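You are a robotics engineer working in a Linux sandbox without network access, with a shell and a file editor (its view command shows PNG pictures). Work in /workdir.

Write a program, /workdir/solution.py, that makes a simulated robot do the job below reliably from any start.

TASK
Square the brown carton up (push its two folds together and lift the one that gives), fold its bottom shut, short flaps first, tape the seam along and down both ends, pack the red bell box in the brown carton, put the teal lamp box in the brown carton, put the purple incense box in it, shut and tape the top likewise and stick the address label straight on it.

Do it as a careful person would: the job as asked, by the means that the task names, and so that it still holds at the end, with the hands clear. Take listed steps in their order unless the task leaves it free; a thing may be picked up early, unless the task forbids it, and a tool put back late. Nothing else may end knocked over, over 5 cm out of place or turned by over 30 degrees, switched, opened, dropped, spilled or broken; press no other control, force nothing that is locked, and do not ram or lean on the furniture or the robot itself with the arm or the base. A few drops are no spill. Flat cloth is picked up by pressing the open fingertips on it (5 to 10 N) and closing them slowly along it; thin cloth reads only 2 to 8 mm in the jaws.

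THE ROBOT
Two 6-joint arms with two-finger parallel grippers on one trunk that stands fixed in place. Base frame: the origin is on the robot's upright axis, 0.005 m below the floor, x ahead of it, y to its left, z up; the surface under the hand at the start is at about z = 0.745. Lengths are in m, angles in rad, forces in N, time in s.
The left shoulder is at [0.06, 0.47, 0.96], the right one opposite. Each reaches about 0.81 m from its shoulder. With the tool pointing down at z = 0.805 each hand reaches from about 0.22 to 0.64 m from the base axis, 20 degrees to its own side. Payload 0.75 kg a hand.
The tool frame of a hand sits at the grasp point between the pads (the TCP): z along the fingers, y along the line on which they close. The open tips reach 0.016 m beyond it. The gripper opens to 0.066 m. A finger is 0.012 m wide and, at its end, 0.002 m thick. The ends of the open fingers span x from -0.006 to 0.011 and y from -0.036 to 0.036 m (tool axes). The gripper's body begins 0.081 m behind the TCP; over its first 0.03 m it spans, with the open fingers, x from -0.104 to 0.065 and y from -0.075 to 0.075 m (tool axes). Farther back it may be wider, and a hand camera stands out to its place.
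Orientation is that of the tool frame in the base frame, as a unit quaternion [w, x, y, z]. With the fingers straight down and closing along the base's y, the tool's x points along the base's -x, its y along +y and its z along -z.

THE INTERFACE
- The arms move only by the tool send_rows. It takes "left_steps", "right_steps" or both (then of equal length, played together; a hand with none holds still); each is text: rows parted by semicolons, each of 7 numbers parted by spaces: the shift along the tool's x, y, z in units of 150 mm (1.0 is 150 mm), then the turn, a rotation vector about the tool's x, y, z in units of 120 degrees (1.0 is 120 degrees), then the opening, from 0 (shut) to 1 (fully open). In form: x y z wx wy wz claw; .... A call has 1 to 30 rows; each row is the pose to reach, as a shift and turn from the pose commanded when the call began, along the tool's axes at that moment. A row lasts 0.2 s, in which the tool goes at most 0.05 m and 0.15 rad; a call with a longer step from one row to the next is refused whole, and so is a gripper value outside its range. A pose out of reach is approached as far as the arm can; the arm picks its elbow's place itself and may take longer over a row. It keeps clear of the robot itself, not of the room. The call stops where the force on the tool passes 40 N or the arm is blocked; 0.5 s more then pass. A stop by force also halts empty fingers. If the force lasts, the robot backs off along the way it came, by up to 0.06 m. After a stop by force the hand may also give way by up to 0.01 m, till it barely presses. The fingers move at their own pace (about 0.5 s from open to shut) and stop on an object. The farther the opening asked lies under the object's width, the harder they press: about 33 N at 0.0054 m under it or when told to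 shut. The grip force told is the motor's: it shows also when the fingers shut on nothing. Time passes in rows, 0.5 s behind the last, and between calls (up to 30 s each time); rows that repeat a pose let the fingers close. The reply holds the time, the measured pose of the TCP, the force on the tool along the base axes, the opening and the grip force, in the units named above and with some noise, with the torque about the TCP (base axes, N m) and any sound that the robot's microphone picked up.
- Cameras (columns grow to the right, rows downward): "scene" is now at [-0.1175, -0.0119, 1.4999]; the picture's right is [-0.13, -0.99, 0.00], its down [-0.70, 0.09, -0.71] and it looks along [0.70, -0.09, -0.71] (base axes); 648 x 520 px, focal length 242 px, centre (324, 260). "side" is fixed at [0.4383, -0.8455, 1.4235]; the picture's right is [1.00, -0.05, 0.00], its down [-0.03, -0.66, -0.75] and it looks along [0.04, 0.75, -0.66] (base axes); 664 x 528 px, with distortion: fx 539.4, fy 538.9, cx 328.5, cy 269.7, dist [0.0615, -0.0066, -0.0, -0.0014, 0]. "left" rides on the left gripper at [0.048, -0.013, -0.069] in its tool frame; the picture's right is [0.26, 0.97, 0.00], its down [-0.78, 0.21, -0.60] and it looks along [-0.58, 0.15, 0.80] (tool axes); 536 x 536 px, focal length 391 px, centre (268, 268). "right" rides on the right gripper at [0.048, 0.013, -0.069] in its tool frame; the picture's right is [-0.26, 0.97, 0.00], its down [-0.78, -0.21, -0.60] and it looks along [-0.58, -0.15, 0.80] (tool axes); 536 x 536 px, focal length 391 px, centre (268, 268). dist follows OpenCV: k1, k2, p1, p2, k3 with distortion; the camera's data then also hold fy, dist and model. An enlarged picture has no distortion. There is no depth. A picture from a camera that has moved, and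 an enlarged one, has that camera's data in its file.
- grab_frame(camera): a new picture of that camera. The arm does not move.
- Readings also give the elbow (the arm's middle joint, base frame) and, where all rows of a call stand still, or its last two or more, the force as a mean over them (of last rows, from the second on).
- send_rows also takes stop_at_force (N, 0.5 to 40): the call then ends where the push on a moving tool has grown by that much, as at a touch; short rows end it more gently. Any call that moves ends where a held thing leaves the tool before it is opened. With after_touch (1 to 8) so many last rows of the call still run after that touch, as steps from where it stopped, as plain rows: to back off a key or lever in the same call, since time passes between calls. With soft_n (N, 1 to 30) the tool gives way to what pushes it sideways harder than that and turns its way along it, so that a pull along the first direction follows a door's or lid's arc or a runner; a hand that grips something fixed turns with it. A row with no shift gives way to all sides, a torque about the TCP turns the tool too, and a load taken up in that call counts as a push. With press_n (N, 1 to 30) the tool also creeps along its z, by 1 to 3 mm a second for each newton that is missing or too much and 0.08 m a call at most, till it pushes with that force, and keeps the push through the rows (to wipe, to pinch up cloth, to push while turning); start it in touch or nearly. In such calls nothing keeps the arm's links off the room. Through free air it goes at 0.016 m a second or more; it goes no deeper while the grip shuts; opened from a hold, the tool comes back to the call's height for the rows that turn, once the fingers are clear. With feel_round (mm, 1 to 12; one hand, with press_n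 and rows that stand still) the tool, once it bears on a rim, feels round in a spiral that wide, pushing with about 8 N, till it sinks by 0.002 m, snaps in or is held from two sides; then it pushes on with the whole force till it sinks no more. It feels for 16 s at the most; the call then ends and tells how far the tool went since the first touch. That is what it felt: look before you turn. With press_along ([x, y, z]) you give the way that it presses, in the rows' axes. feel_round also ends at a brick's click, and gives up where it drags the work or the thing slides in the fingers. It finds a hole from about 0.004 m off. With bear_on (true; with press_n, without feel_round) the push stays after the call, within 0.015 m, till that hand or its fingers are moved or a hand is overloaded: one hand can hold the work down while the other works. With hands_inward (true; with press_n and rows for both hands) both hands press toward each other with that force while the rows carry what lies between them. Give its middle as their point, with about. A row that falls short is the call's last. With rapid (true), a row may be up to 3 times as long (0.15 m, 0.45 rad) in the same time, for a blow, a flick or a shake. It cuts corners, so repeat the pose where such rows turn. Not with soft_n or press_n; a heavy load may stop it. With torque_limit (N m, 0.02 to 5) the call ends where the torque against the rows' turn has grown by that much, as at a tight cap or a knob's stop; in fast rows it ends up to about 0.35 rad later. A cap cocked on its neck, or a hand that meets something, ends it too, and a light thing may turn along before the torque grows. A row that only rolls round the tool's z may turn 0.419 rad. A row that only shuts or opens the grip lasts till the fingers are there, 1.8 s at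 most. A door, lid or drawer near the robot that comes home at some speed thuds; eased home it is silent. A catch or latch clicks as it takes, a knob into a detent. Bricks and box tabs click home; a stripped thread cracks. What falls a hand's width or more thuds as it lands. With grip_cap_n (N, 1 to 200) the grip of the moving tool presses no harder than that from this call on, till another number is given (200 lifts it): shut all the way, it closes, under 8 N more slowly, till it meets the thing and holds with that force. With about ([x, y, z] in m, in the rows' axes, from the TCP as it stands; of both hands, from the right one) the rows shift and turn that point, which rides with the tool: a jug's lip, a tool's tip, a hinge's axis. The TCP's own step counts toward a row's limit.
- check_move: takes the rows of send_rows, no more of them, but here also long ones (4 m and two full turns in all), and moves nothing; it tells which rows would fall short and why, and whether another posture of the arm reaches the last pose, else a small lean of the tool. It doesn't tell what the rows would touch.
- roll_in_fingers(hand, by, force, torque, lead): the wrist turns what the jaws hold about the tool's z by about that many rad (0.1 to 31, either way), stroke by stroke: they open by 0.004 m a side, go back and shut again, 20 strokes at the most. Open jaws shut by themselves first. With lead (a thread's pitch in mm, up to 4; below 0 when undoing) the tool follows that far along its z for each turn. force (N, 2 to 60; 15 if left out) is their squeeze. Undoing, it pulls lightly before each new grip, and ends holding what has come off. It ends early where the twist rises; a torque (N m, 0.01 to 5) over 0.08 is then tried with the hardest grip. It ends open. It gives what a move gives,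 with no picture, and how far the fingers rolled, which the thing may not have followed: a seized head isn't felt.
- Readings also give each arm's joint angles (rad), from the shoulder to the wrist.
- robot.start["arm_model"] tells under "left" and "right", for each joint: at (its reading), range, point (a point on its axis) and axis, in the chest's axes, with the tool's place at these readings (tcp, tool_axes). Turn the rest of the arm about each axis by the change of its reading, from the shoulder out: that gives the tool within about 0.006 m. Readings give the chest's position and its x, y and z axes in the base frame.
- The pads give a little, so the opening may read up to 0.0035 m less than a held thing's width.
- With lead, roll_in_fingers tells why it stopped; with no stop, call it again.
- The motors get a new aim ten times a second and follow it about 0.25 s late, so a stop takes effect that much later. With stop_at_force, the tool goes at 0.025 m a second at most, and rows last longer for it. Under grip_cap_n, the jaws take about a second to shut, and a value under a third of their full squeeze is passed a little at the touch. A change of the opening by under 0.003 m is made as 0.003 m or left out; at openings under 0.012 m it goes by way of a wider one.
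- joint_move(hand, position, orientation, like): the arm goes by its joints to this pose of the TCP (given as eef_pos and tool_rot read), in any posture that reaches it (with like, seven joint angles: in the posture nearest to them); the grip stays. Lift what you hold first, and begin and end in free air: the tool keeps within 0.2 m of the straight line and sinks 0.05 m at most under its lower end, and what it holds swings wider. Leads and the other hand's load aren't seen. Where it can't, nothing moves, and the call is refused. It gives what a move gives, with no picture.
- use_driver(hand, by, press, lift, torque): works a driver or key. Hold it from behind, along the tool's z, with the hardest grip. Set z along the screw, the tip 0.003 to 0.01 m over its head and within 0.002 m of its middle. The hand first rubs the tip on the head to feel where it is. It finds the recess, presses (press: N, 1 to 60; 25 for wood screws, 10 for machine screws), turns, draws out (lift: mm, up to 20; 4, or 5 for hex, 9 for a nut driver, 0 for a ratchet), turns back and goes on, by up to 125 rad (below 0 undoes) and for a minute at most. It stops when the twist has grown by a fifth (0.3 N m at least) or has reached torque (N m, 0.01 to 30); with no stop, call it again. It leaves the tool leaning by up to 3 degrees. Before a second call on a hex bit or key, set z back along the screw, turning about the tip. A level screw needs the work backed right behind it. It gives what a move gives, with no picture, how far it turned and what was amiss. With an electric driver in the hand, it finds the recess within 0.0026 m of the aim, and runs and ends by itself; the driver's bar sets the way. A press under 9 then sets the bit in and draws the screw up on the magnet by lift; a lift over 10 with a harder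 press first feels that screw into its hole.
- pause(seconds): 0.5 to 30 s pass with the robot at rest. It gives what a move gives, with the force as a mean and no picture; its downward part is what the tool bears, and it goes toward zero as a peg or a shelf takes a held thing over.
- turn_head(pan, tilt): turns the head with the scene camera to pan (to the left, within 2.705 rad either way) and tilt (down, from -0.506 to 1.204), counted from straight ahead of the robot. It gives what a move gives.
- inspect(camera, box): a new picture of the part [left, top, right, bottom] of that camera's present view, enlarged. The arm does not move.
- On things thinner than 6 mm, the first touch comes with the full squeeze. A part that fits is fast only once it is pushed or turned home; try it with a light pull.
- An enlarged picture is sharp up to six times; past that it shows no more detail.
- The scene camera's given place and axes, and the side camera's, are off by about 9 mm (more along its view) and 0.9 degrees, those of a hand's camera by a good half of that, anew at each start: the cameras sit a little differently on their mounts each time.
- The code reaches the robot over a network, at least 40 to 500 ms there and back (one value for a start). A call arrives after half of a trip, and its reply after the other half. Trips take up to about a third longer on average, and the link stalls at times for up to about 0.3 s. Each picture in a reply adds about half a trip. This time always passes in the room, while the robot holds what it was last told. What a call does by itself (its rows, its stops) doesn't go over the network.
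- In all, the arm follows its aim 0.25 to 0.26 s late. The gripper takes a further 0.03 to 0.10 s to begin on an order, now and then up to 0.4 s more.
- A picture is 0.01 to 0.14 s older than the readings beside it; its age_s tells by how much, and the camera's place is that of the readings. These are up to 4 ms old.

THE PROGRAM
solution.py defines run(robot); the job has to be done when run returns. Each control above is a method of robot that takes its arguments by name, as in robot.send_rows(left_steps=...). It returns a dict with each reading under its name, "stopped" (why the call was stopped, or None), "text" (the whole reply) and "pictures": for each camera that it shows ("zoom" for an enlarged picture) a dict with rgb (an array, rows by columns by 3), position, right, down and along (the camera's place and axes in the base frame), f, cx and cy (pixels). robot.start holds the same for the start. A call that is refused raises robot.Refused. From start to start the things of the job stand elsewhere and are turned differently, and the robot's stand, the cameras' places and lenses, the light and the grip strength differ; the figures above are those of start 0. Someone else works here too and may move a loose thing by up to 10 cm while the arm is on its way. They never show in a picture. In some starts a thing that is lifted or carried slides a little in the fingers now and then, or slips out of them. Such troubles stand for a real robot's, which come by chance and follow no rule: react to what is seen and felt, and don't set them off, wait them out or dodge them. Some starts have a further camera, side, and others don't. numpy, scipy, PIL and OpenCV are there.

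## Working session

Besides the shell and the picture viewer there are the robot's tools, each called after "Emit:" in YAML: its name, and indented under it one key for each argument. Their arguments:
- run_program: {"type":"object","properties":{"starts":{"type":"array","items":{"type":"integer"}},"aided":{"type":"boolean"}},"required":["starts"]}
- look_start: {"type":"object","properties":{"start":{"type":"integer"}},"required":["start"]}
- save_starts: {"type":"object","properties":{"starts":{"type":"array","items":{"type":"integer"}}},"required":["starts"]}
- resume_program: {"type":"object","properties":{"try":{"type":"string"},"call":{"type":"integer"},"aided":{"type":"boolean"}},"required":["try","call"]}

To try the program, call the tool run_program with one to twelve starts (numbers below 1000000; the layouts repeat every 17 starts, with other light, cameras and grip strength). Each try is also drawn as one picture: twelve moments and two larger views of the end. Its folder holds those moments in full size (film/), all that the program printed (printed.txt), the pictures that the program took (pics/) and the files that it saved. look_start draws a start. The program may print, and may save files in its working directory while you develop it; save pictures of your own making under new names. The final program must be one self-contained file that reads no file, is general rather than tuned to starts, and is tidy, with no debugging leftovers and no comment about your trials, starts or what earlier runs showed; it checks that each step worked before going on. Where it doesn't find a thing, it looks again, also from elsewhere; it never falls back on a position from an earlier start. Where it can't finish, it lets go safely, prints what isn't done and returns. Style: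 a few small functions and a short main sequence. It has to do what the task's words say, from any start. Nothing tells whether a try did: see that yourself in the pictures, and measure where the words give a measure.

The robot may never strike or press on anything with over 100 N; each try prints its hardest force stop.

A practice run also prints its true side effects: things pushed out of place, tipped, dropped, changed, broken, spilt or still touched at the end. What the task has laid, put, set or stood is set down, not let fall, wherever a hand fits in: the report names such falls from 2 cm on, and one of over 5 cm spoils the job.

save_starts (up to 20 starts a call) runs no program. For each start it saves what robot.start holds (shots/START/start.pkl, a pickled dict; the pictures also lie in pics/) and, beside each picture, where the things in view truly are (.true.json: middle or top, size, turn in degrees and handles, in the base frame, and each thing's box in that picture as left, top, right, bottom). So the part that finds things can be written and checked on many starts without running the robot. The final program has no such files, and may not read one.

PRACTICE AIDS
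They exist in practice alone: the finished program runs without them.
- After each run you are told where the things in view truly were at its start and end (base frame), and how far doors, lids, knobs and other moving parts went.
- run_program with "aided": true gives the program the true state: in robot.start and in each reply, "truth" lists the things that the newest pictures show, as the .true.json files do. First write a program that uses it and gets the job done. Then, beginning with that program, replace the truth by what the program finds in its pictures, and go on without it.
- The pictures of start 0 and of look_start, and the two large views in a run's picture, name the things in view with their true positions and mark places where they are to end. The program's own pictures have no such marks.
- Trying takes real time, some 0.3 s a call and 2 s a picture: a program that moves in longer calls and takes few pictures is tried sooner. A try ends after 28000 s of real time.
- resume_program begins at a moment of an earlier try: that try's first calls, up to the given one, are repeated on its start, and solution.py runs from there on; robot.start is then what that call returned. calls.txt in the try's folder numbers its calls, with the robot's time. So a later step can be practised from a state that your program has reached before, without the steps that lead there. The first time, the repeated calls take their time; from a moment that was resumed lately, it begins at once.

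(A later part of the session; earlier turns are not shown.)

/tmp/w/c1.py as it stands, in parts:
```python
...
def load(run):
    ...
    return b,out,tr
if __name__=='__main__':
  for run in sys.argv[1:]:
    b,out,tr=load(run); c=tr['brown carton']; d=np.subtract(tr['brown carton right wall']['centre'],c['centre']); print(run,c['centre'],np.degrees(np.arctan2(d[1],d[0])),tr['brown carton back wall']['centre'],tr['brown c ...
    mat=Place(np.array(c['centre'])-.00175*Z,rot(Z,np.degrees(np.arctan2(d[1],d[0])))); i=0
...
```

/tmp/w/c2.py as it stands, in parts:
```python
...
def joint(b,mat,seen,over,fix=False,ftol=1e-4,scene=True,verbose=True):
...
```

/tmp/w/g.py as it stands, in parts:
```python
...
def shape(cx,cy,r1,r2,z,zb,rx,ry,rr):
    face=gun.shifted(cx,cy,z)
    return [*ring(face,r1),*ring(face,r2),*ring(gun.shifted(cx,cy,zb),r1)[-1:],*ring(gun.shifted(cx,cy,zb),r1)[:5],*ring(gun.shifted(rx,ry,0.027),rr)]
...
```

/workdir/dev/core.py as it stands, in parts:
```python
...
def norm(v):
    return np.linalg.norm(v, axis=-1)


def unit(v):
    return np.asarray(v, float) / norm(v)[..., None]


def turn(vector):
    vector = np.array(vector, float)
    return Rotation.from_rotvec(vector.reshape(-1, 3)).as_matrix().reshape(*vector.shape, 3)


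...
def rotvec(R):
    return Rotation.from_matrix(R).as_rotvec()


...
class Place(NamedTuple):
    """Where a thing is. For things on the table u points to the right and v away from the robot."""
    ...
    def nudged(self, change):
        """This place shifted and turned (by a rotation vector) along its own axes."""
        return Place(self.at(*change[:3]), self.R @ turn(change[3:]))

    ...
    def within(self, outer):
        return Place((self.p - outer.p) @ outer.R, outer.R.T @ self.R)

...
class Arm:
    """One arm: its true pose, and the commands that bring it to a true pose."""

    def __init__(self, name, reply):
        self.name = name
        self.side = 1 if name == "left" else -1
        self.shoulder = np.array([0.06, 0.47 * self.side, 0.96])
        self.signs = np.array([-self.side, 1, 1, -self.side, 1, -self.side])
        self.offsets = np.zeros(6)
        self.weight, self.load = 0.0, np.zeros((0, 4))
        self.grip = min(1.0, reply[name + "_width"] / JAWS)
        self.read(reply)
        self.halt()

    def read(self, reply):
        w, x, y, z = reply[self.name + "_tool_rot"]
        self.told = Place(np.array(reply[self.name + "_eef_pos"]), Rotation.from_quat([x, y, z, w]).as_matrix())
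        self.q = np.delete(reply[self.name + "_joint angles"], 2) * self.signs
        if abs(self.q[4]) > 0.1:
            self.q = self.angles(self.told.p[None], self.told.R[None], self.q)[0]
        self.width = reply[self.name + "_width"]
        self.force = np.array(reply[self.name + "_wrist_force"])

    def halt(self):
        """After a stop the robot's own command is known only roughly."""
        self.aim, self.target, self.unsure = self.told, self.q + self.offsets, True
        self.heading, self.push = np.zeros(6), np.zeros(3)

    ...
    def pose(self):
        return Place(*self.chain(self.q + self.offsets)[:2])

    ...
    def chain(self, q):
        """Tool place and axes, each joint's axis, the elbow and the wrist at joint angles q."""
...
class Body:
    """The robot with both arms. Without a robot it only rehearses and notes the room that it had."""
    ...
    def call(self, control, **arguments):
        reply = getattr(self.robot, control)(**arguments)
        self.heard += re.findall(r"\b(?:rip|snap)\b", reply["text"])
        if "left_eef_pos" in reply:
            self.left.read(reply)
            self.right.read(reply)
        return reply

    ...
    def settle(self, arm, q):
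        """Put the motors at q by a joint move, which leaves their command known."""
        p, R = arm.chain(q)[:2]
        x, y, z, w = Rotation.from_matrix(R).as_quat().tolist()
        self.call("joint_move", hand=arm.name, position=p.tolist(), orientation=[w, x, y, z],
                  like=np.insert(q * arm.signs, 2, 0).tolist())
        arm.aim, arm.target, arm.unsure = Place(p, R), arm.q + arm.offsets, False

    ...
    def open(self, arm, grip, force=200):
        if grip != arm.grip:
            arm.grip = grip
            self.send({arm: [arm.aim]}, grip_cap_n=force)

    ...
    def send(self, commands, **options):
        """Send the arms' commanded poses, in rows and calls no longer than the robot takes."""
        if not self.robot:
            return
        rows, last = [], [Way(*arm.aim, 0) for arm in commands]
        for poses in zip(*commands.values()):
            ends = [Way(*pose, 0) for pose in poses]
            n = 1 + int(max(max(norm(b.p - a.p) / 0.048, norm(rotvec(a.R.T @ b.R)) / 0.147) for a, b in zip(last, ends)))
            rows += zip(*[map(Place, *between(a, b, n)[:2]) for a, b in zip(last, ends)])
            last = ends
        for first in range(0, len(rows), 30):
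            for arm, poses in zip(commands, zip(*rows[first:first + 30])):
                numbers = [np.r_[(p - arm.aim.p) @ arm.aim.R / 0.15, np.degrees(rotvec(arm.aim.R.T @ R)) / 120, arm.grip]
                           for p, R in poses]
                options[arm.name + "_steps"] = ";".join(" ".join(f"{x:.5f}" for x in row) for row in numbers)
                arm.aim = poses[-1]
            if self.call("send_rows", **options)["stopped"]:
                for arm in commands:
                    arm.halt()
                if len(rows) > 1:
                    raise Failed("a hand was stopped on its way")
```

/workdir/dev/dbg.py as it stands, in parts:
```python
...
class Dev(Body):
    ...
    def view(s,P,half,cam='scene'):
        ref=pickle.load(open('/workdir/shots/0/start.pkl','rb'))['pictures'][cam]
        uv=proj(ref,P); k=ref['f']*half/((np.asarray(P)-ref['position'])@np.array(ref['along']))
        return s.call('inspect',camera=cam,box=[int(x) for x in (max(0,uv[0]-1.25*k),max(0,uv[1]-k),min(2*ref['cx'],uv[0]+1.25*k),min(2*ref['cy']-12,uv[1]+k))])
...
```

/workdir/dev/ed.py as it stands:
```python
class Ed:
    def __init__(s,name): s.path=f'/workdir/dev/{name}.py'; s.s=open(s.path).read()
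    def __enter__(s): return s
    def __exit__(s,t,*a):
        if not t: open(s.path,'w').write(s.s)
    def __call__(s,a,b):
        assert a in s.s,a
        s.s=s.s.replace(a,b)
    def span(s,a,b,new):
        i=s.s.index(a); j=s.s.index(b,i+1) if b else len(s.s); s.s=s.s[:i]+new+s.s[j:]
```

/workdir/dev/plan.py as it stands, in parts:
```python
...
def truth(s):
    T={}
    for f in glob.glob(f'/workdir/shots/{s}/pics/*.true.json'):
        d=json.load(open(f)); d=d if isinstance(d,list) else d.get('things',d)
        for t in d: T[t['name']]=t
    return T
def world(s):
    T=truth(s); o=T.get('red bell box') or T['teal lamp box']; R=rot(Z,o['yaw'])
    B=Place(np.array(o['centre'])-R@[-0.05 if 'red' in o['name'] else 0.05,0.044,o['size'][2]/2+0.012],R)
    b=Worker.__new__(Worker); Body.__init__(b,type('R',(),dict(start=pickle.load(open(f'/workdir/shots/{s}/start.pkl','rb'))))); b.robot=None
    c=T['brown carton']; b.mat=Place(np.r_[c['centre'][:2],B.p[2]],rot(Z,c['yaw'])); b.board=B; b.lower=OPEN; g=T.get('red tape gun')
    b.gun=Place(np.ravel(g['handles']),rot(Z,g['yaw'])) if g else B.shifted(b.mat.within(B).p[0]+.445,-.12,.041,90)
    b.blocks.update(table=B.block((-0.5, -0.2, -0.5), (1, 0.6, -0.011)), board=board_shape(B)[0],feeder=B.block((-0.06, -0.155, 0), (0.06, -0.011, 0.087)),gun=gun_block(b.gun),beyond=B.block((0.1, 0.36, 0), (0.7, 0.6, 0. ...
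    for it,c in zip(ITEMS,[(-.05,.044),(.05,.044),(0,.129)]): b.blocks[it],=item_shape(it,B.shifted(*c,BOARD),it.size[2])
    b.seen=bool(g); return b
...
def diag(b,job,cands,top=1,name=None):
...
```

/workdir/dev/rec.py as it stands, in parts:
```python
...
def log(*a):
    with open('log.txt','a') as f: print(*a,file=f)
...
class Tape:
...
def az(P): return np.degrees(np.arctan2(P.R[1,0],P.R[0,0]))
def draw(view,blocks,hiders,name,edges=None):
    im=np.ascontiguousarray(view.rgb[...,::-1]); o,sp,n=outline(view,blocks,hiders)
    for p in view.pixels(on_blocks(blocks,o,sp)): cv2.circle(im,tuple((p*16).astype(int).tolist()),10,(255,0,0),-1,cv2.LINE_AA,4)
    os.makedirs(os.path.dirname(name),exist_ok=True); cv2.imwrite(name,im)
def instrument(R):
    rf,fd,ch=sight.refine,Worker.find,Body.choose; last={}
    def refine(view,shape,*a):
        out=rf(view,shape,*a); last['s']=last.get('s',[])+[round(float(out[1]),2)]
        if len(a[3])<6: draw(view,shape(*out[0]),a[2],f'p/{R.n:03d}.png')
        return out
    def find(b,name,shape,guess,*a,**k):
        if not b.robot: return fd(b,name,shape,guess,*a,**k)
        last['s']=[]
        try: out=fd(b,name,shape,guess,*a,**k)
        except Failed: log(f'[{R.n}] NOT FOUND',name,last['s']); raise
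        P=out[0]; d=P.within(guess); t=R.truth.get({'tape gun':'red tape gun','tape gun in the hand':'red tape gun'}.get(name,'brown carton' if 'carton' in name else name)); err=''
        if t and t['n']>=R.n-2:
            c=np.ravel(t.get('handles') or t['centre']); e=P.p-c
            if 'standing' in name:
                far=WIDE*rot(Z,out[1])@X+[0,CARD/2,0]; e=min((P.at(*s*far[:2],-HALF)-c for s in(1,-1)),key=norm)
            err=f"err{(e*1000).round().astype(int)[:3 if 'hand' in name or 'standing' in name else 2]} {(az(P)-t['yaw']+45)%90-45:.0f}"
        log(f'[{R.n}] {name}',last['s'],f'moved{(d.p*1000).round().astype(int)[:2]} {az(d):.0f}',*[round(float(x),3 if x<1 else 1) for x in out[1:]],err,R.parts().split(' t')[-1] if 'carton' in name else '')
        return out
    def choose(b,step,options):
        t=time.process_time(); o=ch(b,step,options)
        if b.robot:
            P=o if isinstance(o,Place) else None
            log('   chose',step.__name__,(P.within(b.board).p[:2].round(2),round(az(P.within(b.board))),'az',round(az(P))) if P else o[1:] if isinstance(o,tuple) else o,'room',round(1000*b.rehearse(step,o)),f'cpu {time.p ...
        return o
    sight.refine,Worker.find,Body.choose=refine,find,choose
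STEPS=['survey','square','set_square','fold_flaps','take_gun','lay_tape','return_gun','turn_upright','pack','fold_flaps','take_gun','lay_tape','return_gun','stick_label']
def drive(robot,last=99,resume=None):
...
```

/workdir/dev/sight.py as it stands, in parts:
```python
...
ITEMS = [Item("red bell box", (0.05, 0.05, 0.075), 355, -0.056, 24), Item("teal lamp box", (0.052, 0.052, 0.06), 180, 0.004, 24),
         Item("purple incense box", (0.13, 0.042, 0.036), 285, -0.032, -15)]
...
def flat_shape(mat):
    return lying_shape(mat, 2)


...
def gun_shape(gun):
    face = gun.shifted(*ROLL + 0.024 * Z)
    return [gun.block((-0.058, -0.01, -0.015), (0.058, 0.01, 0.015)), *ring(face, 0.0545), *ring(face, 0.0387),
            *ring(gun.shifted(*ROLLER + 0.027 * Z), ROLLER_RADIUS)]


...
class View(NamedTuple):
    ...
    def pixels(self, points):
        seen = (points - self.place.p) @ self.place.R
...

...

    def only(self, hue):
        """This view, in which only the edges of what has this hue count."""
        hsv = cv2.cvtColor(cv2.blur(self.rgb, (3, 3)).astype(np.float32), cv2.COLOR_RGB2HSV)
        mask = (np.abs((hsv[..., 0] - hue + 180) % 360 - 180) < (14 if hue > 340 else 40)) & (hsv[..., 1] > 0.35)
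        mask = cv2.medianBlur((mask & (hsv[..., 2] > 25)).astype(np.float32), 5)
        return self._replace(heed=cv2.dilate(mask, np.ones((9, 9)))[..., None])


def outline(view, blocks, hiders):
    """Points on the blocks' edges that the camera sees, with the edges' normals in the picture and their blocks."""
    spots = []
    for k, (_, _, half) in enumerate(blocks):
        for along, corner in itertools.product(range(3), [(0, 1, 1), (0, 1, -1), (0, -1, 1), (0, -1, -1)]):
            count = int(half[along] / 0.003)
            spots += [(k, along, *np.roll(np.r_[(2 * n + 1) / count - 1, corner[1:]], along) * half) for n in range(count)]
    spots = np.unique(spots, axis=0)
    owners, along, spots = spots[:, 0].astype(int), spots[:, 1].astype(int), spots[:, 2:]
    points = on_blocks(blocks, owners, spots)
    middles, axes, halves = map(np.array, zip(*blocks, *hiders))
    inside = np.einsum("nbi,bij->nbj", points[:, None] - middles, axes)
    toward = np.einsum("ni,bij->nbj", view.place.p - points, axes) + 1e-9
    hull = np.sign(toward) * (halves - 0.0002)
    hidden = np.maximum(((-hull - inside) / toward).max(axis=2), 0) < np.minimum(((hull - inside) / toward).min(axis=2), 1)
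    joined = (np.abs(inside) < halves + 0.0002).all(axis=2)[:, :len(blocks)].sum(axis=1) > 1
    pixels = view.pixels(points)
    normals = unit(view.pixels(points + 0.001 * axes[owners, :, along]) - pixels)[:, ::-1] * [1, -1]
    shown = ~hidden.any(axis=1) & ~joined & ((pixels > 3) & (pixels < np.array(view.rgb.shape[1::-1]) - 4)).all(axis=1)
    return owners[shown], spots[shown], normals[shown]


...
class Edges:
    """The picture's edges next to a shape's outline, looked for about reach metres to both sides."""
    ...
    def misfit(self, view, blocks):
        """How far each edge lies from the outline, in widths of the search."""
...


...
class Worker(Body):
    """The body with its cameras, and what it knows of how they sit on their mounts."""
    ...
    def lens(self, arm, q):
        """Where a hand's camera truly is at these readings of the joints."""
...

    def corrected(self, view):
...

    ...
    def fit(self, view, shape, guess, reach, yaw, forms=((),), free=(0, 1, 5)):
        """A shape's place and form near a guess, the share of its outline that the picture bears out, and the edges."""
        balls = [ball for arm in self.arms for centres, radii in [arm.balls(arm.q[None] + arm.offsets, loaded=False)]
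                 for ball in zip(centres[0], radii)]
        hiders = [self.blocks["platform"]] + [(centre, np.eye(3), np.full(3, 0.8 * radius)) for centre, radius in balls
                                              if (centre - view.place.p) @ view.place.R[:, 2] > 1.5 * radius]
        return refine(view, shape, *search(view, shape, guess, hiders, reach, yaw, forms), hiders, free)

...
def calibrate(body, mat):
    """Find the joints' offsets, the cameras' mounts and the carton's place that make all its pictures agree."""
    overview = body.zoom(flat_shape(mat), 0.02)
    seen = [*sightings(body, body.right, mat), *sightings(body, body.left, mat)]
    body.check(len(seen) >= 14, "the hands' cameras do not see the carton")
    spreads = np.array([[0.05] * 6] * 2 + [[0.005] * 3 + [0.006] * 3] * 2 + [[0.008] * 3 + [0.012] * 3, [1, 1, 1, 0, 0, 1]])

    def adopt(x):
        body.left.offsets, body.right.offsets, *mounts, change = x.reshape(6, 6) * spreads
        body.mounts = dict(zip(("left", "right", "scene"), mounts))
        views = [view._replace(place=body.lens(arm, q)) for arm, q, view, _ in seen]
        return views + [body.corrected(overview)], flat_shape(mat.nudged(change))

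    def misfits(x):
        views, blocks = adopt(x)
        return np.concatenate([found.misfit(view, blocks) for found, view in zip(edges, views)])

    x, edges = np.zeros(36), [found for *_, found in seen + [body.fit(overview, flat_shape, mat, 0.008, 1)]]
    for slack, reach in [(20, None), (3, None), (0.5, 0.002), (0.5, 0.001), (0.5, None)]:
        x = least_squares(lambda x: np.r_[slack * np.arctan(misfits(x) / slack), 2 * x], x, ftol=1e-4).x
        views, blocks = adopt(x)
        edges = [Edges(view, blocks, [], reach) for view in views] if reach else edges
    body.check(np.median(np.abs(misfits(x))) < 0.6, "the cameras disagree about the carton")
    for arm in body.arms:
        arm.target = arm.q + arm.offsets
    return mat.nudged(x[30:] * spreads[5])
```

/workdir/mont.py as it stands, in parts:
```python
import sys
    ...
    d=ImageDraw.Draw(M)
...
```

View /workdir/pics/m.png

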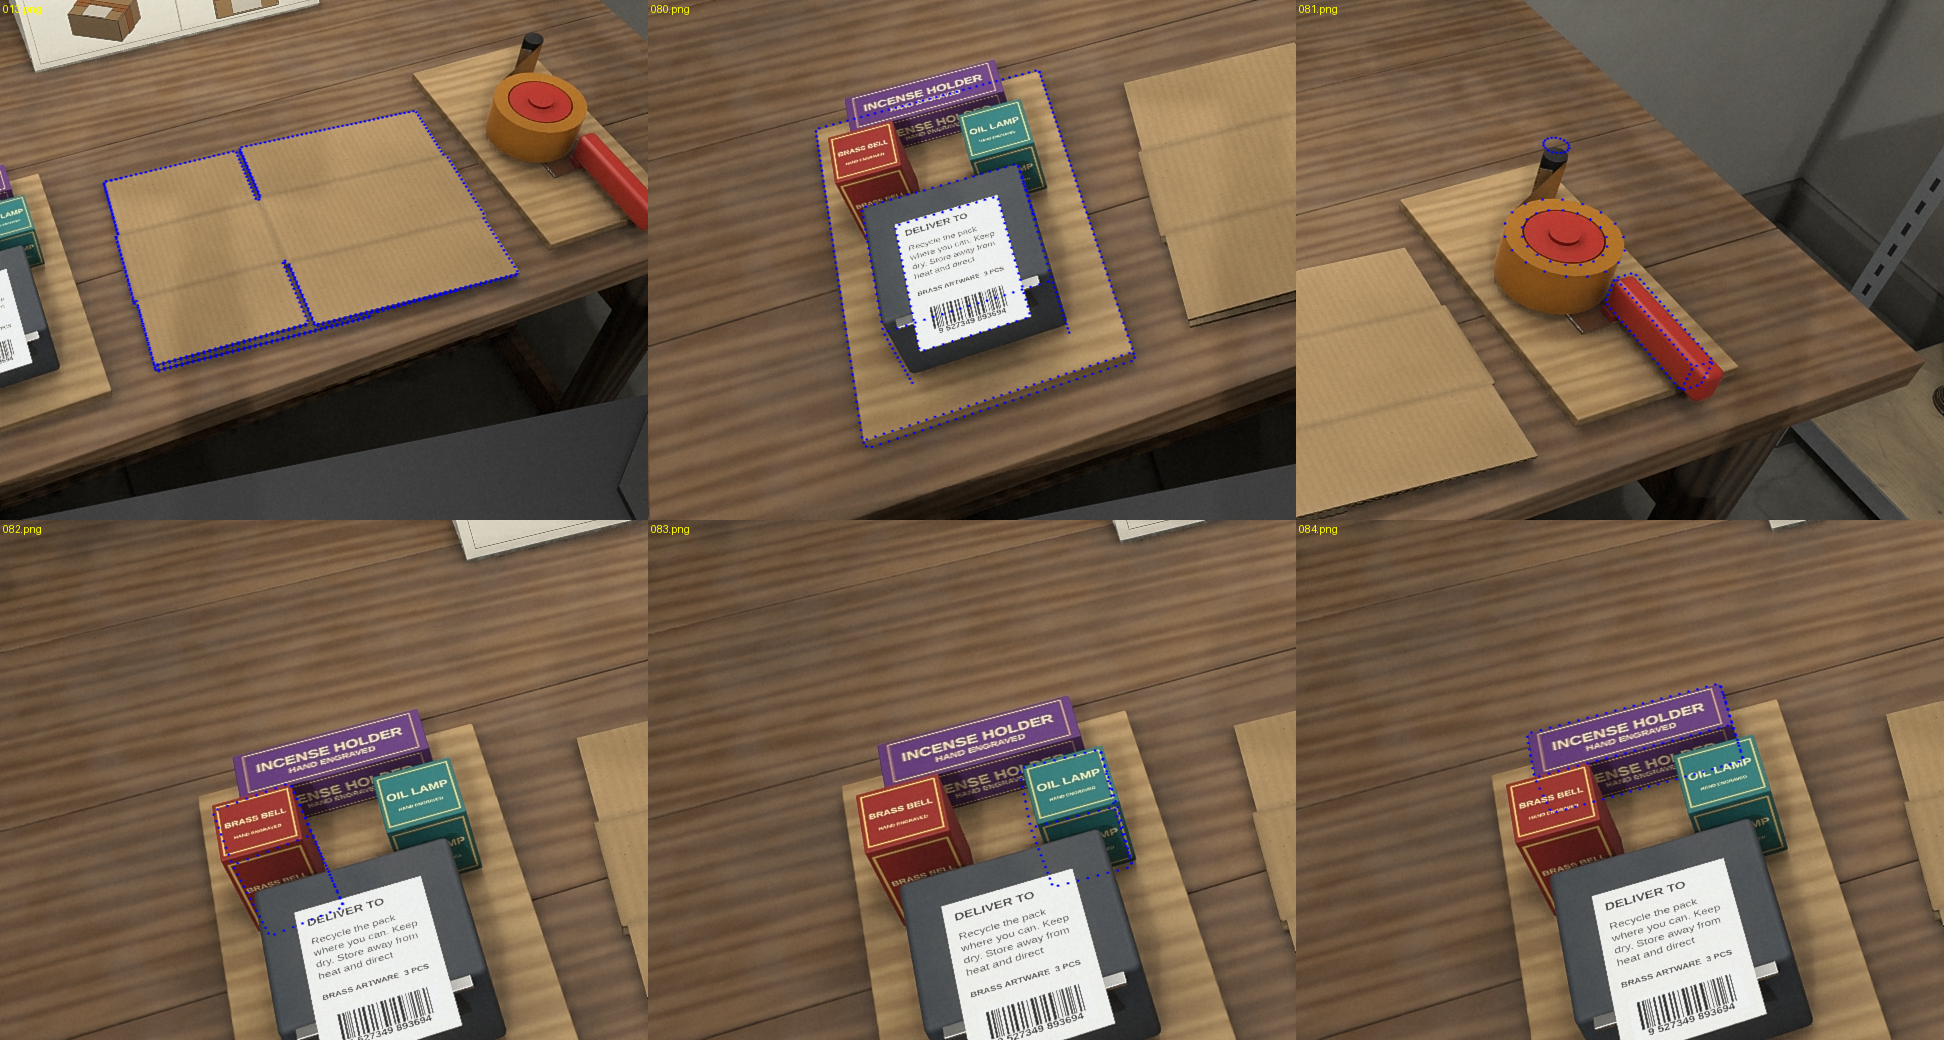

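```bash
cd /tmp/w && cat > c4.py <<'E'
from c1 import *
def true_mat(tr):
    c=tr['brown carton']; yaw=c['yaw']
    if 'brown carton right wall' in tr: d=np.subtract(tr['brown carton right wall']['centre'],c['centre']); yaw=np.degrees(np.arctan2(d[1],d[0]))
    return Place(np.array(c['centre'])-.00175*Z,rot(Z,yaw))
def prep(run):
    f=f'/tmp/w/prep_{run}.pkl'
    if os.path.exists(f): return pickle.load(open(f,'rb'))
    b,out,tr=load(run); mat=true_mat(tr); seen=[]; b.wide=out[0][2]; over=None
    b.mounts={k:np.zeros(6) for k in('left','right','scene')}
    for cam,q,v,*qs in out[3:]:
        if cam=='scene':
            if not seen: over=v
            continue
        if len(seen)>=18: break
        b.left.q,b.right.q=qs
        try: (P,),share,e=b.fit(v,flat_shape,mat,.06,9,free=range(6))
        except Failed: continue
        if share>.5: seen.append((getattr(b,cam),q,v,e,P,share))
    b.robot=None; r=b,mat,seen,over,tr,out; pickle.dump(r,open(f,'wb')); return r
def lin(s):
    arm,q,v,e,P,share=s; r0=e.misfit(v,flat_shape(P)); w=1/np.sqrt(1+(r0/.5)**2)
    J=np.array([(e.misfit(v,flat_shape(P.nudged(1e-5*d)))-r0)/1e-5 for d in np.eye(6)]).T*w[:,None]
    return np.linalg.cholesky(J.T@J).T/np.sqrt(len(r0)/30)/.4
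def gravity(arm,q):
    p,R,axes,elbow,wrist=arm.chain(q[None]); sh=arm.shoulder[None]; joints=np.stack([sh,sh,elbow,wrist,wrist,wrist],axis=1)
    levers=[spot[:,None]-joints for spot in(elbow,wrist,wrist+.1*R[...,2])]+[-.1*R[:,None,:,0]]
    return sum(share*np.cross(lever,axes)[...,2] for share,lever in zip(SAG.T,levers))[0]
def fit(b,mat,seen,L,extra,fix,show=False):
    P=dict(off=[.05]*12,mount=([.006]*3+[.006]*3)*2,mat=[.0005,.0005,.0005,0,0,.003] if fix else [1,1,1,0,0,1],**extra); sp=np.concatenate(list(P.values()))
    def un(x):
        x=x*sp; o={}; i=0
        for k,v in P.items(): o[k]=x[i:i+len(v)]; i+=len(v)
        return o
    def res(x,raw=False):
        o=un(x); M=mat.nudged(o['mat']); r=[]
        if 'tilt' in o: M=M.nudged(np.r_[0,0,o['tilt'],0])
        for (arm,q,v,e,Pl,_),l in zip(seen,L):
            k=arm.side<0; g=lambda n,m: o[n][m*k:m*k+m] if n in o else np.zeros(m); G=gravity(arm,q)
            qq=q+g('off',6)+g('sag',6)*G+g('play',6)*np.tanh(G/1e-4)+g('gain',6)*(q-[0,0,1.6,0,0,0])
            p,R,_,el,wr=arm.chain(qq); li=g('link',2); p=p+li[0]*unit(el-arm.shoulder)+li[1]*unit(wr-el)
            B=turn(np.r_[g('btilt',2),0]); cam=Place(arm.shoulder+g('base',3)+B@(p-arm.shoulder),B@R)@b.lenses[arm.name].nudged(g('mount',6))
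            rel=Pl.within(v.place); rel=Place(rel.p+Z*rel.at(WIDE,0)[2]*g('f',1)[0],rel.R)
            d=M.within(cam@rel); d=np.r_[d.p,rotvec(d.R)]; r.append(d if raw else l@d)
        return np.array(r) if raw else np.r_[3*np.arcsinh(np.ravel(r)/3),x]
    r=least_squares(res,np.zeros(len(sp))); o=un(r.x); sd=un(np.sqrt(np.diag(np.linalg.inv(r.jac.T@r.jac))))
    print('  ','fix ' if fix else 'free',round(2*r.cost),(o['mat'][:3]*1000).round(1),np.degrees(o['mat'][5]).round(2),'' if fix or extra else ('sd',(sd['mat']*1000).round(1)),*[f'{k} {(o[k]*1000).round().astype(int)}' for k in extra])
    if show: print((res(r.x,True)*np.r_[[1000]*3,[57.3]*3]).round(1))
if __name__=='__main__':
  for run in sys.argv[1:]:
    b,mat,seen,over,tr,out=prep(run); print(run,len(seen),az(mat)); L=[lin(s) for s in seen]
    fit(b,mat,seen,L,{},0); fit(b,mat,seen,L,{},1)
    for ex in [dict(sag=[.5]*12),dict(play=[.005]*12),dict(gain=[.01]*12),dict(link=[.003]*4),dict(base=[.005]*6),dict(btilt=[.01]*4),dict(f=[.02]*2),dict(tilt=[.002,.01,.01])]:
        fit(b,mat,seen,L,ex,1)
E
export OMP_NUM_THREADS=1; (python3 c4.py 068_start0 069_start1 > a.txt 2>&1 &  python3 c4.py 069_start6 069_start2 > b.txt 2>&1; wait); cat a.txt b.txt
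```

```text
068_start0 18 -81.86989764584402
   free 2518 [ 1.5 -1.   1.3] -0.47 ('sd', array([0.3, 0.3, 0.4, 0. , 0. , 1.3]))
   fix  2546 [ 0.8 -0.8  0.6] -0.38 
   fix  2458 [ 0.6 -0.6  0.1] -0.4  sag [    0   128  -446  -321   323   385     0  -793 -1620    23  -932  -686]
   fix  2486 [ 1.8 -2.3  1.2] -0.56  play [  0   0   0  -2   0   1   0 -15   0   3  -1  -6]
   fix  2382 [ 0.1  0.9 -0.9] -0.03  gain [-5 -4 -2  1 -1  2 -7 26 10 -1 -4  4]
   fix  2492 [-0.5  0.1 -0.1] -0.3  link [-1  0  1  3]
   fix  2499 [-0.1 -0.   0. ] -0.11  base [-2  0  1  6 -6 -5]
   fix  2412 [ 1.5 -1.9  0.7] -0.46  btilt [  1   1 -22  -8]
   fix  2535 [ 0.7 -0.5  0.5] -0.37  f [ 5 26]
   fix  2528 [ 0.6 -1.1 -0. ] -0.32  tilt [ 0 -4  2]
069_start1 18 -94.74051057389117
   free 1290 [-5.1  0.8  0.4] 0.8 ('sd', array([0.2, 0.3, 0.3, 0. , 0. , 1. ]))
   fix  1391 [-3.9  1.   0.1] 0.64 
   fix  1337 [-2.7  1.2  0.5] 0.6  sag [   0 -242 -200 -390 -487   53    0  113 -429 -191 -299  -13]
   fix  1323 [-3.7  1.   0.5] 0.63  play [ 0  0  0  0  0  1  0 -3  0 -1 -2 -1]
   fix  1301 [-2.4  1.4  0. ] 0.6  gain [-6 -8 -4  0 -4  0  0  0 -1 -1  0  0]
   fix  1300 [-0.9  0.2  0.4] 0.46  link [ 0  2 -2 -2]
   fix  1290 [-0. -0.  0.] 0.1  base [ 6 -1 -1 -5 -1  0]
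   fix  1390 [-3.9  1.   0. ] 0.63  btilt [1 1 1 1]
   fix  1381 [-3.8  0.9  0.2] 0.62  f [  2 -15]
   fix  1390 [-3.9  0.9  0. ] 0.65  tilt [0 0 0]
069_start6 18 -94.0
   free 2359 [ 2.7 10.9 -0.7] -0.79 ('sd', array([0.5, 0.5, 0.3, 0. , 0. , 1.5]))
   fix  2603 [-2.5  4.5 -0.6] 0.07 
   fix  2511 [-2.1  3.6  0.4] 0.06  sag [    0   496 -1361   738  -342  -350     0   238  -277   103   602  -536]
   fix  2573 [-2.5  4.3  0. ] 0.11  play [ 0  0  0  2 -1  0  0  0  0  0 -1 -2]
   fix  2352 [-2.   3.1  0.4] 0.24  gain [ -1  57  -5  -5 -16   1   3   8   3  -1   1   1]
   fix  2529 [-0.3  2.1  0.7] -0.04  link [-4  2 -2 -2]
   fix  2433 [-0.1  0.2 -0. ] -0.16  base [-15  -4   3  -7   0   0]
   fix  2441 [-2.5  3.8 -0.8] 0.25  btilt [ 17 -34  -5  -1]
   fix  2507 [-2.7  4.3 -0.6] 0.1  f [-63  -8]
   fix  2540 [-2.3  3.9 -0.2] 0.13  tilt [-3 -9 -2]
069_start2 18 -85.51539399045538
   free 627 [-5.3 -0.9  1.9] 0.62 ('sd', array([0.3, 0.2, 0.2, 0. , 0. , 1. ]))
   fix  718 [-3.4 -0.2  1.3] 0.44 
   fix  646 [-2.3  0.1  1.1] 0.4  sag [   0 -376   81   92  -72 -615    0  -11 -782 -144  209 -234]
   fix  673 [-2.9 -0.   1.5] 0.46  play [ 0  0  0 -1 -1 -1  0  0  0  0  0  0]
   fix  651 [-2.3  0.9  0.8] 0.42  gain [10  8  9  0  5  0 -1  1  0  0 -1  0]
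   fix  649 [-0.7  0.1  1.2] 0.33  link [ 2  2 -1  0]
   fix  625 [-0. -0.  0.] 0.08  base [ 6 -2 -1 -3  0 -2]
   fix  697 [-3.2 -0.5  0.6] 0.49  btilt [ 2 -4 -1  3]
   fix  717 [-3.4 -0.2  1.3] 0.44  f [-4  1]
   fix  699 [-3.1 -0.   0.1] 0.47  tilt [ 1  0 -2]
```

```bash
cd /tmp/w && cat > c5.py <<'E'
from c4 import *
from c2 import joint
def prep2(run):
    f=f'/tmp/w/prep2_{run}.pkl'
    if os.path.exists(f): return pickle.load(open(f,'rb'))
    b,mat,seen,over,tr,out=prep(run); x=joint(b,mat,seen,over,scene=False,verbose=False); M=mat.nudged(x[30:]*[1,1,1,0,0,1]); new=[]
    for arm,q,v,e,P,sh in seen:
        P=v.place@M.within(b.lens(arm,q)); y=np.zeros(6)
        for reach in(.0015,.001,.001):
            e=Edges(v,flat_shape(P.nudged(y)),[],reach); y=least_squares(lambda y:np.r_[e.misfit(v,flat_shape(P.nudged(y))),y],y,loss='cauchy',f_scale=.5).x
        new.append((arm,q,v,e,P.nudged(y),sh))
    r=b,mat,new,over,tr,out; pickle.dump(r,open(f,'wb')); return r
if __name__=='__main__':
  for run in sys.argv[1:]:
    b,mat,seen,over,tr,out=prep2(run); print(run,len(seen),az(mat)); L=[lin(s) for s in seen]
    fit(b,mat,seen,L,{},0); fit(b,mat,seen,L,{},1)
    for ex in [dict(sag=[.5]*12),dict(play=[.005]*12),dict(gain=[.01]*12),dict(link=[.003]*4),dict(base=[.005]*6),dict(btilt=[.01]*4),dict(f=[.02]*2),dict(tilt=[.002,.01,.01])]:
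        fit(b,mat,seen,L,ex,1)
E
sed -i 's/mat=\[.0005,.0005,.0005,0,0,.003\]/mat=[.0002,.0002,.0002,0,0,.001]/' c4.py
export OMP_NUM_THREADS=1; (python3 c5.py 068_start0 069_start1 > a.txt 2>&1 &  python3 c5.py 069_start6 069_start2 > b.txt 2>&1; wait); cat a.txt b.txt | grep -v 'scene\|^   left\|^   right'
```

```text
Traceback (most recent call last):
  File "/tmp/w/c5.py", line 15, in <module>
    b,mat,seen,over,tr,out=prep2(run); print(run,len(seen),az(mat)); L=[lin(s) for s in seen]
                           ~~~~~^^^^^
  File "/tmp/w/c5.py", line 6, in prep2
  File "/tmp/w/c2.py", line 26, in joint
  File "/workdir/dev/sight.py", line 268, in fit
    if (centre - view.place.p) @ view.place.R[:, 2] > 1.5 * radius]
                 ^^^^^^^^^^
AttributeError: 'NoneType' object has no attribute 'place'
  off [ 1.3 -0.4  0.  -4.7 -2.4 -0.3] [-0.6  0.2 -0.3  0.5 -1.7  2.4]
  per view [0.43, 0.42, 0.22, 0.53, 0.64, 0.59, 0.34, 0.4, 0.27, 0.86, 0.61, 0.42, 1.09, 0.65, 0.74, 0.42, 0.48, 0.41]
069_start6 18 -94.0
   free 493 [1.9 9.5 0.1] -0.14 ('sd', array([0.3, 0.3, 0.3, 0. , 0. , 1. ]))
   fix  996 [-0.6  2.   0.2] 0.27 
   fix  737 [-0.   1.2  0.6] 0.17  sag [    0   448 -1218   245  -446   507     0   438  -392   511     0   531]
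   fix  877 [-0.4  1.8  0.1] 0.24  play [ 0  0  0  3  3  0  0  0  0  2 -1  0]
   fix  573 [-0.2  1.2  0.8] 0.19  gain [ 2  6  1 -1  5  0  5 11  3 -1  2  1]
   fix  464 [-0.1  0.4  0.5] 0.08  link [-5 -2 -3 -3]
   fix  411 [0. 0. 0.] 0.0  base [-5  7 -1 -7 -1  0]
   fix  927 [-0.5  1.8 -0.1] 0.18  btilt [  7   7 -12   1]
   fix  993 [-0.6  2.   0.3] 0.27  f [-16  -4]
   fix  880 [-0.8  1.7  0. ] 0.24  tilt [ 0 -9  3]
  off [ 0.5 -0.   0.3  0.6  1.6 -2.4] [ 0.4 -0.2  0.1  0.8 -0.7  2.3]
  per view [0.2, 0.32, 0.5, 0.37, 0.31, 0.48, 0.46, 0.42, 0.4, 0.35, 0.45, 0.35, 0.27, 0.25, 0.32, 0.25, 0.19, 0.5]
069_start2 18 -85.51539399045538
   free 175 [-5.4 -1.   1.3] 0.53 ('sd', array([0.3, 0.2, 0.2, 0. , 0. , 0.9]))
   fix  376 [-1.2  0.4  0.3] 0.14 
   fix  253 [-0.5  0.1  0.2] 0.13  sag [   0 -501  136  -84 -381 -847    0  139 -300  196 1176  320]
   fix  297 [-1.1  0.4  0.2] 0.18  play [ 0  0  0 -1 -1 -1  0  0  0  0  0  0]
   fix  263 [-0.6  0.3  0.4] 0.13  gain [ 8  6  9  0  5  0  0  0 -1  0  0  0]
   fix  214 [-0.1 -0.   0.4] 0.13  link [ 2  2 -2 -1]
   fix  174 [-0. -0.  0.] 0.01  base [ 6 -2 -1 -2 -1 -1]
   fix  336 [-1.   0.2 -0.1] 0.15  btilt [-2 -2 -1  4]
   fix  371 [-1.2  0.4  0.3] 0.13  f [10  5]
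   fix  337 [-1.   0.5  0. ] 0.18  tilt [ 1  1 -3]
```

```bash
cd /workdir
cat > /tmp/w/e1.py <<'E'
import sys; sys.path.insert(0,'/workdir/dev')
from ed import Ed
with Ed('core') as e:
    e('''    """One arm: its true pose, and the commands that bring it to a true pose."""
''','''    """One arm: its true pose, and the commands that bring it to a true pose."""
    shoulder = property(lambda self: self.stand + [0.06, 0.47 * self.side, 0.96])
''')
    e('''        self.shoulder = np.array([0.06, 0.47 * self.side, 0.96])
''','')
    e("self.offsets = np.zeros(6)","self.offsets, self.stand = np.zeros(6), np.zeros(3)")
    e('''Place(np.array(reply[self.name + "_eef_pos"]), ''','''Place(self.stand + reply[self.name + "_eef_pos"], ''')
    e("position=p.tolist()","position=(p - arm.stand).tolist()")
with Ed('sight') as e:
    e.span('    def only(self, hue):','def outline','''    def only(self, hue):
        """This view without fine light print, in which only the edges of what has this hue count."""
        plain = cv2.morphologyEx(self.rgb, cv2.MORPH_OPEN, np.ones((7, 7)))
        hsv = cv2.cvtColor(cv2.blur(plain, (3, 3)).astype(np.float32), cv2.COLOR_RGB2HSV)
        mask = (np.abs((hsv[..., 0] - hue + 180) % 360 - 180) < (14 if hue > 340 else 40)) & (hsv[..., 1] > 0.35)
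        mask = cv2.medianBlur((mask & (hsv[..., 2] > 20)).astype(np.float32), 5)
        return self._replace(rgb=plain, heed=cv2.dilate(mask, np.ones((9, 9)))[..., None])


''')
    e('''        hiders = [self.blocks["platform"]] + [(centre, np.eye(3), np.full(3, 0.8 * radius)) for centre, radius in balls
                                              if (centre - view.place.p) @ view.place.R[:, 2] > 1.5 * radius]
''','''        hiders = [block for name, block in self.blocks.items() if name in ("platform", "feeder", *ITEMS)]
        hiders += [(centre, np.eye(3), np.full(3, 0.8 * radius)) for centre, radius in balls
                   if (centre - view.place.p) @ view.place.R[:, 2] > 1.5 * radius]
''')
    e.span('    spreads = np.array([[0.05]','        views = [view._replace','''    spreads = np.array([[0.01, 0.01, 0.01, 0.05, 0.05, 0.05]] * 2 + [[0.005, 0.005, 0.001] * 2]
                       + [[0.005] * 3 + [0.006] * 3] * 2 + [[0.008] * 3 + [0.012] * 3, [1, 1, 1, 0, 0, 1]])

    def adopt(x):
        body.left.offsets, body.right.offsets, stands, *mounts, change = x.reshape(-1, 6) * spreads
        body.left.stand, body.right.stand = stands.reshape(2, 3)
        body.mounts = dict(zip(("left", "right", "scene"), mounts))
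''')
    e("np.zeros(36)","np.zeros(spreads.size)")
    e("        arm.target = arm.q + arm.offsets\n    return mat.nudged(x[30:] * spreads[5])","        arm.halt()\n    return mat.nudged(x[-6:] * spreads[-1])")
    e("Find the joints' offsets, the cameras' mounts and the carton's place that make all its pictures agree.","Find the arms' offsets, the cameras' mounts and the carton's place that make all its pictures agree.")
with Ed('rec') as e:
    e("c=np.ravel(t.get('handles') or t['centre']); e=P.p-c","G=getattr(b,'gauge',BASE); c=G.at(*np.ravel(t.get('handles') or t['centre'])); e=P.p-c")
    e("(az(P)-t['yaw']+45)","(az(P)-az(G)-t['yaw']+45)")
    e("    sight.refine,Worker.find,Body.choose=refine,find,choose","""    def calibrate(b,mat):
        M=sight.calibrate(b,mat); c=R.truth.get('brown carton')
        if c:
            w=R.truth.get('brown carton right wall'); d=np.subtract(w['centre'],c['centre']) if w else rot(Z,c['yaw'])@X
            b.gauge=M@BASE.within(Place(np.r_[c['centre'][:2],M.p[2]],rot(Z,np.degrees(np.arctan2(d[1],d[0]))))); log('   gauge',((M.p-c['centre']+.00175*Z)*1000).round(1),round(az(b.gauge),2),(1000*b.left.stand).round(),(1000*b.right.stand).round())
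        return M
    sight.refine,Worker.find,Body.choose,stages.calibrate=refine,find,choose,calibrate""")
E
python3 /tmp/w/e1.py; cat > /tmp/w/r1.py <<'E'
import sys,os; sys.path.insert(0,'/workdir/dev')
from rec import *
run=sys.argv[1]; os.makedirs('/tmp/w/'+run,exist_ok=True); os.chdir('/tmp/w/'+run); open('log.txt','w')
t=time.time(); Body.swing=lambda s,a,q: s.call('pause'); b=drive(Tape(run),0); print(open('log.txt').read(),time.time()-t)
E
cd /tmp/w; export OMP_NUM_THREADS=1; (python3 r1.py 069_start6 > a.txt 2>&1 &  python3 r1.py 069_start2 > b.txt 2>&1; python3 r1.py 069_start1 >> b.txt 2>&1; wait); cat a.txt b.txt | cut -c1-200
```

```text
== 0 survey call 4 t=1
[7] teal lamp box [0.82] moved[-19  44] -7 0.06 err[-1 -7] 0 
[8] order board [0.69] moved[0 4] -0  
[9] flat carton [0.58] moved[-33 -12] 3 err[ 0 -8] -0 0 
   gauge [ 3.5 -4.   0.4] -0.11 [ 1.  4. -1.] [-4. -4.  1.]
[47] order board [0.62] moved[-16   1] 3 err[ 4 13] 3 
[49] tape gun [0.7] moved[67 -4] -0 err[14 -1] -2 
[54] red bell box [0.79] moved[-35 -38] -2 0.075 err[-2  0] 1 
[55] teal lamp box [0.94] moved[ 64 -42] -2 0.06 err[-2  0] 1 
[56] purple incense box [0.77] moved[10 47] -3 0.036 err[ 0 10] 0 
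   [ 0.7 -0.2 -0.2 -4.6 -2.4 -0.8] [-0.2  0.3 -0.3  0.5 -1.7  2.7]
== end call 56 t=204
 30.99029564857483
== 0 survey call 4 t=1
[7] teal lamp box [0.77] moved[-56   7] 9 0.06 err[-14   2] 0 
[8] order board [0.83] moved[1 0] 0  
[9] flat carton [0.84] moved[ 1 13] -4 err[-11   1] 0 0 
   gauge [-2.4  3.7  1.4] 0.39 [ 0. -1.  0.] [-3.  1. -0.]
[45] order board [0.66] moved[50  6] -5 err[  5 -51] -4 
[46] tape gun [0.61] moved[ 111 -113] 28  
[54] NOT FOUND red bell box []
FAILED Failed('the red bell box is not to be seen') find:285 < find_item:8 < survey:58 [0.491, -0.129, 0.747] y-85.0 t0 
 25.80837655067444
== 0 survey call 4 t=1
[7] teal lamp box [0.6] moved[-82 -16] -4 0.06 err[-30   2] 0 
[8] order board [0.7] moved[-1  6] -0  
[9] flat carton [0.74] moved[ 6 -3] -1 err[-22   7] 1 0 
FAILED Failed("the hands' cameras do not see the carton") check:282 < calibrate:306 < survey:51 [0.416, -0.099, 0.747] y-95.0 t0 lw=2
 15.546602487564087
```

```bash
cd /tmp/w && rm -f prep*.pkl && cat > c6.py <<'E'
from c4 import *
def cal(run):
    f=f'/tmp/w/cal_{run}.pkl'
    if os.path.exists(f): return pickle.load(open(f,'rb'))
    b,mat,seen,over,tr,out=prep(run); zs=[o[2] for o in out[1:] if o[0]=='scene']; over=over or zs[1]
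    sight.sightings=lambda b,arm,m:[s[:4] for s in seen if s[0] is arm]; b.left.q=b.right.q=PARKED
    (m0,),_,_=b.fit(over,flat_shape,mat,.05,5); Worker.zoom=lambda *a:over
    M=sight.calibrate(b,m0); G=M@BASE.within(Place(np.r_[mat.p[:2],M.p[2]],mat.R)); print(run,len(seen),((M.p-mat.p)*1000).round(1),az(G),(1000*b.left.stand).round(),(1000*b.right.stand).round())
    r=b,G,M,[b.corrected(z) for z in zs],tr,seen,out; pickle.dump(r,open(f,'wb')); return r
if __name__=='__main__':
  for run in sys.argv[1:]:
    b,G,M,zs,tr,seen,out=cal(run); g=tr['red tape gun']; b.left.q=PARKED*[-1,1,1,1,1,1]; b.right.q=PARKED
    h=np.ravel(g['handles']); d=np.subtract(g['centre'],h); gun=G@Place(h,rot(Z,np.degrees(np.arctan2(d[1],d[0])-np.arctan2(.0175,.093))))
    v=min(zs,key=lambda v:norm(v.pixels(gun.at(.1,0))-np.array(v.rgb.shape[1::-1])/2)); print(' gun z',(h[2]-M.p[2]).round(4),g['yaw'],az(gun)-az(G))
    draw(v,gun_shape(gun),[],f'p/g{run}.png')
E
export OMP_NUM_THREADS=1; (python3 c6.py 068_start0 069_start1 > a.txt 2>&1 &  python3 c6.py 069_start6 069_start2 > b.txt 2>&1; wait); cat a.txt b.txt; cd /workdir; python3 mont.py 2 700 /tmp/w/p/g*.png
```

```text
068_start0 18 [-1.8  2.5  1.2] 0.05925225137621395 [-1.  2. -0.] [ 2. -1.  0.]
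 gun z 0.0396 8.0 7.778100576000662
069_start1 18 [-2.1  4.  -0.4] 0.47187518310864823 [ 1.  2. -0.] [-4. -0.  0.]
 gun z 0.0411 3.0 2.791766804765229
069_start6 18 [ 3.5 -4.   0. ] -0.12237854166263736 [ 1.  4. -0.] [-4. -4.  0.]
 gun z 0.0407 -2.0 -2.1857036139064543
069_start2 18 [-2.4  3.7  1.3] 0.3961282481089597 [ 1. -0.  0.] [-3.  1. -0.]
 gun z 0.0394 9.0 8.91627758348885
```

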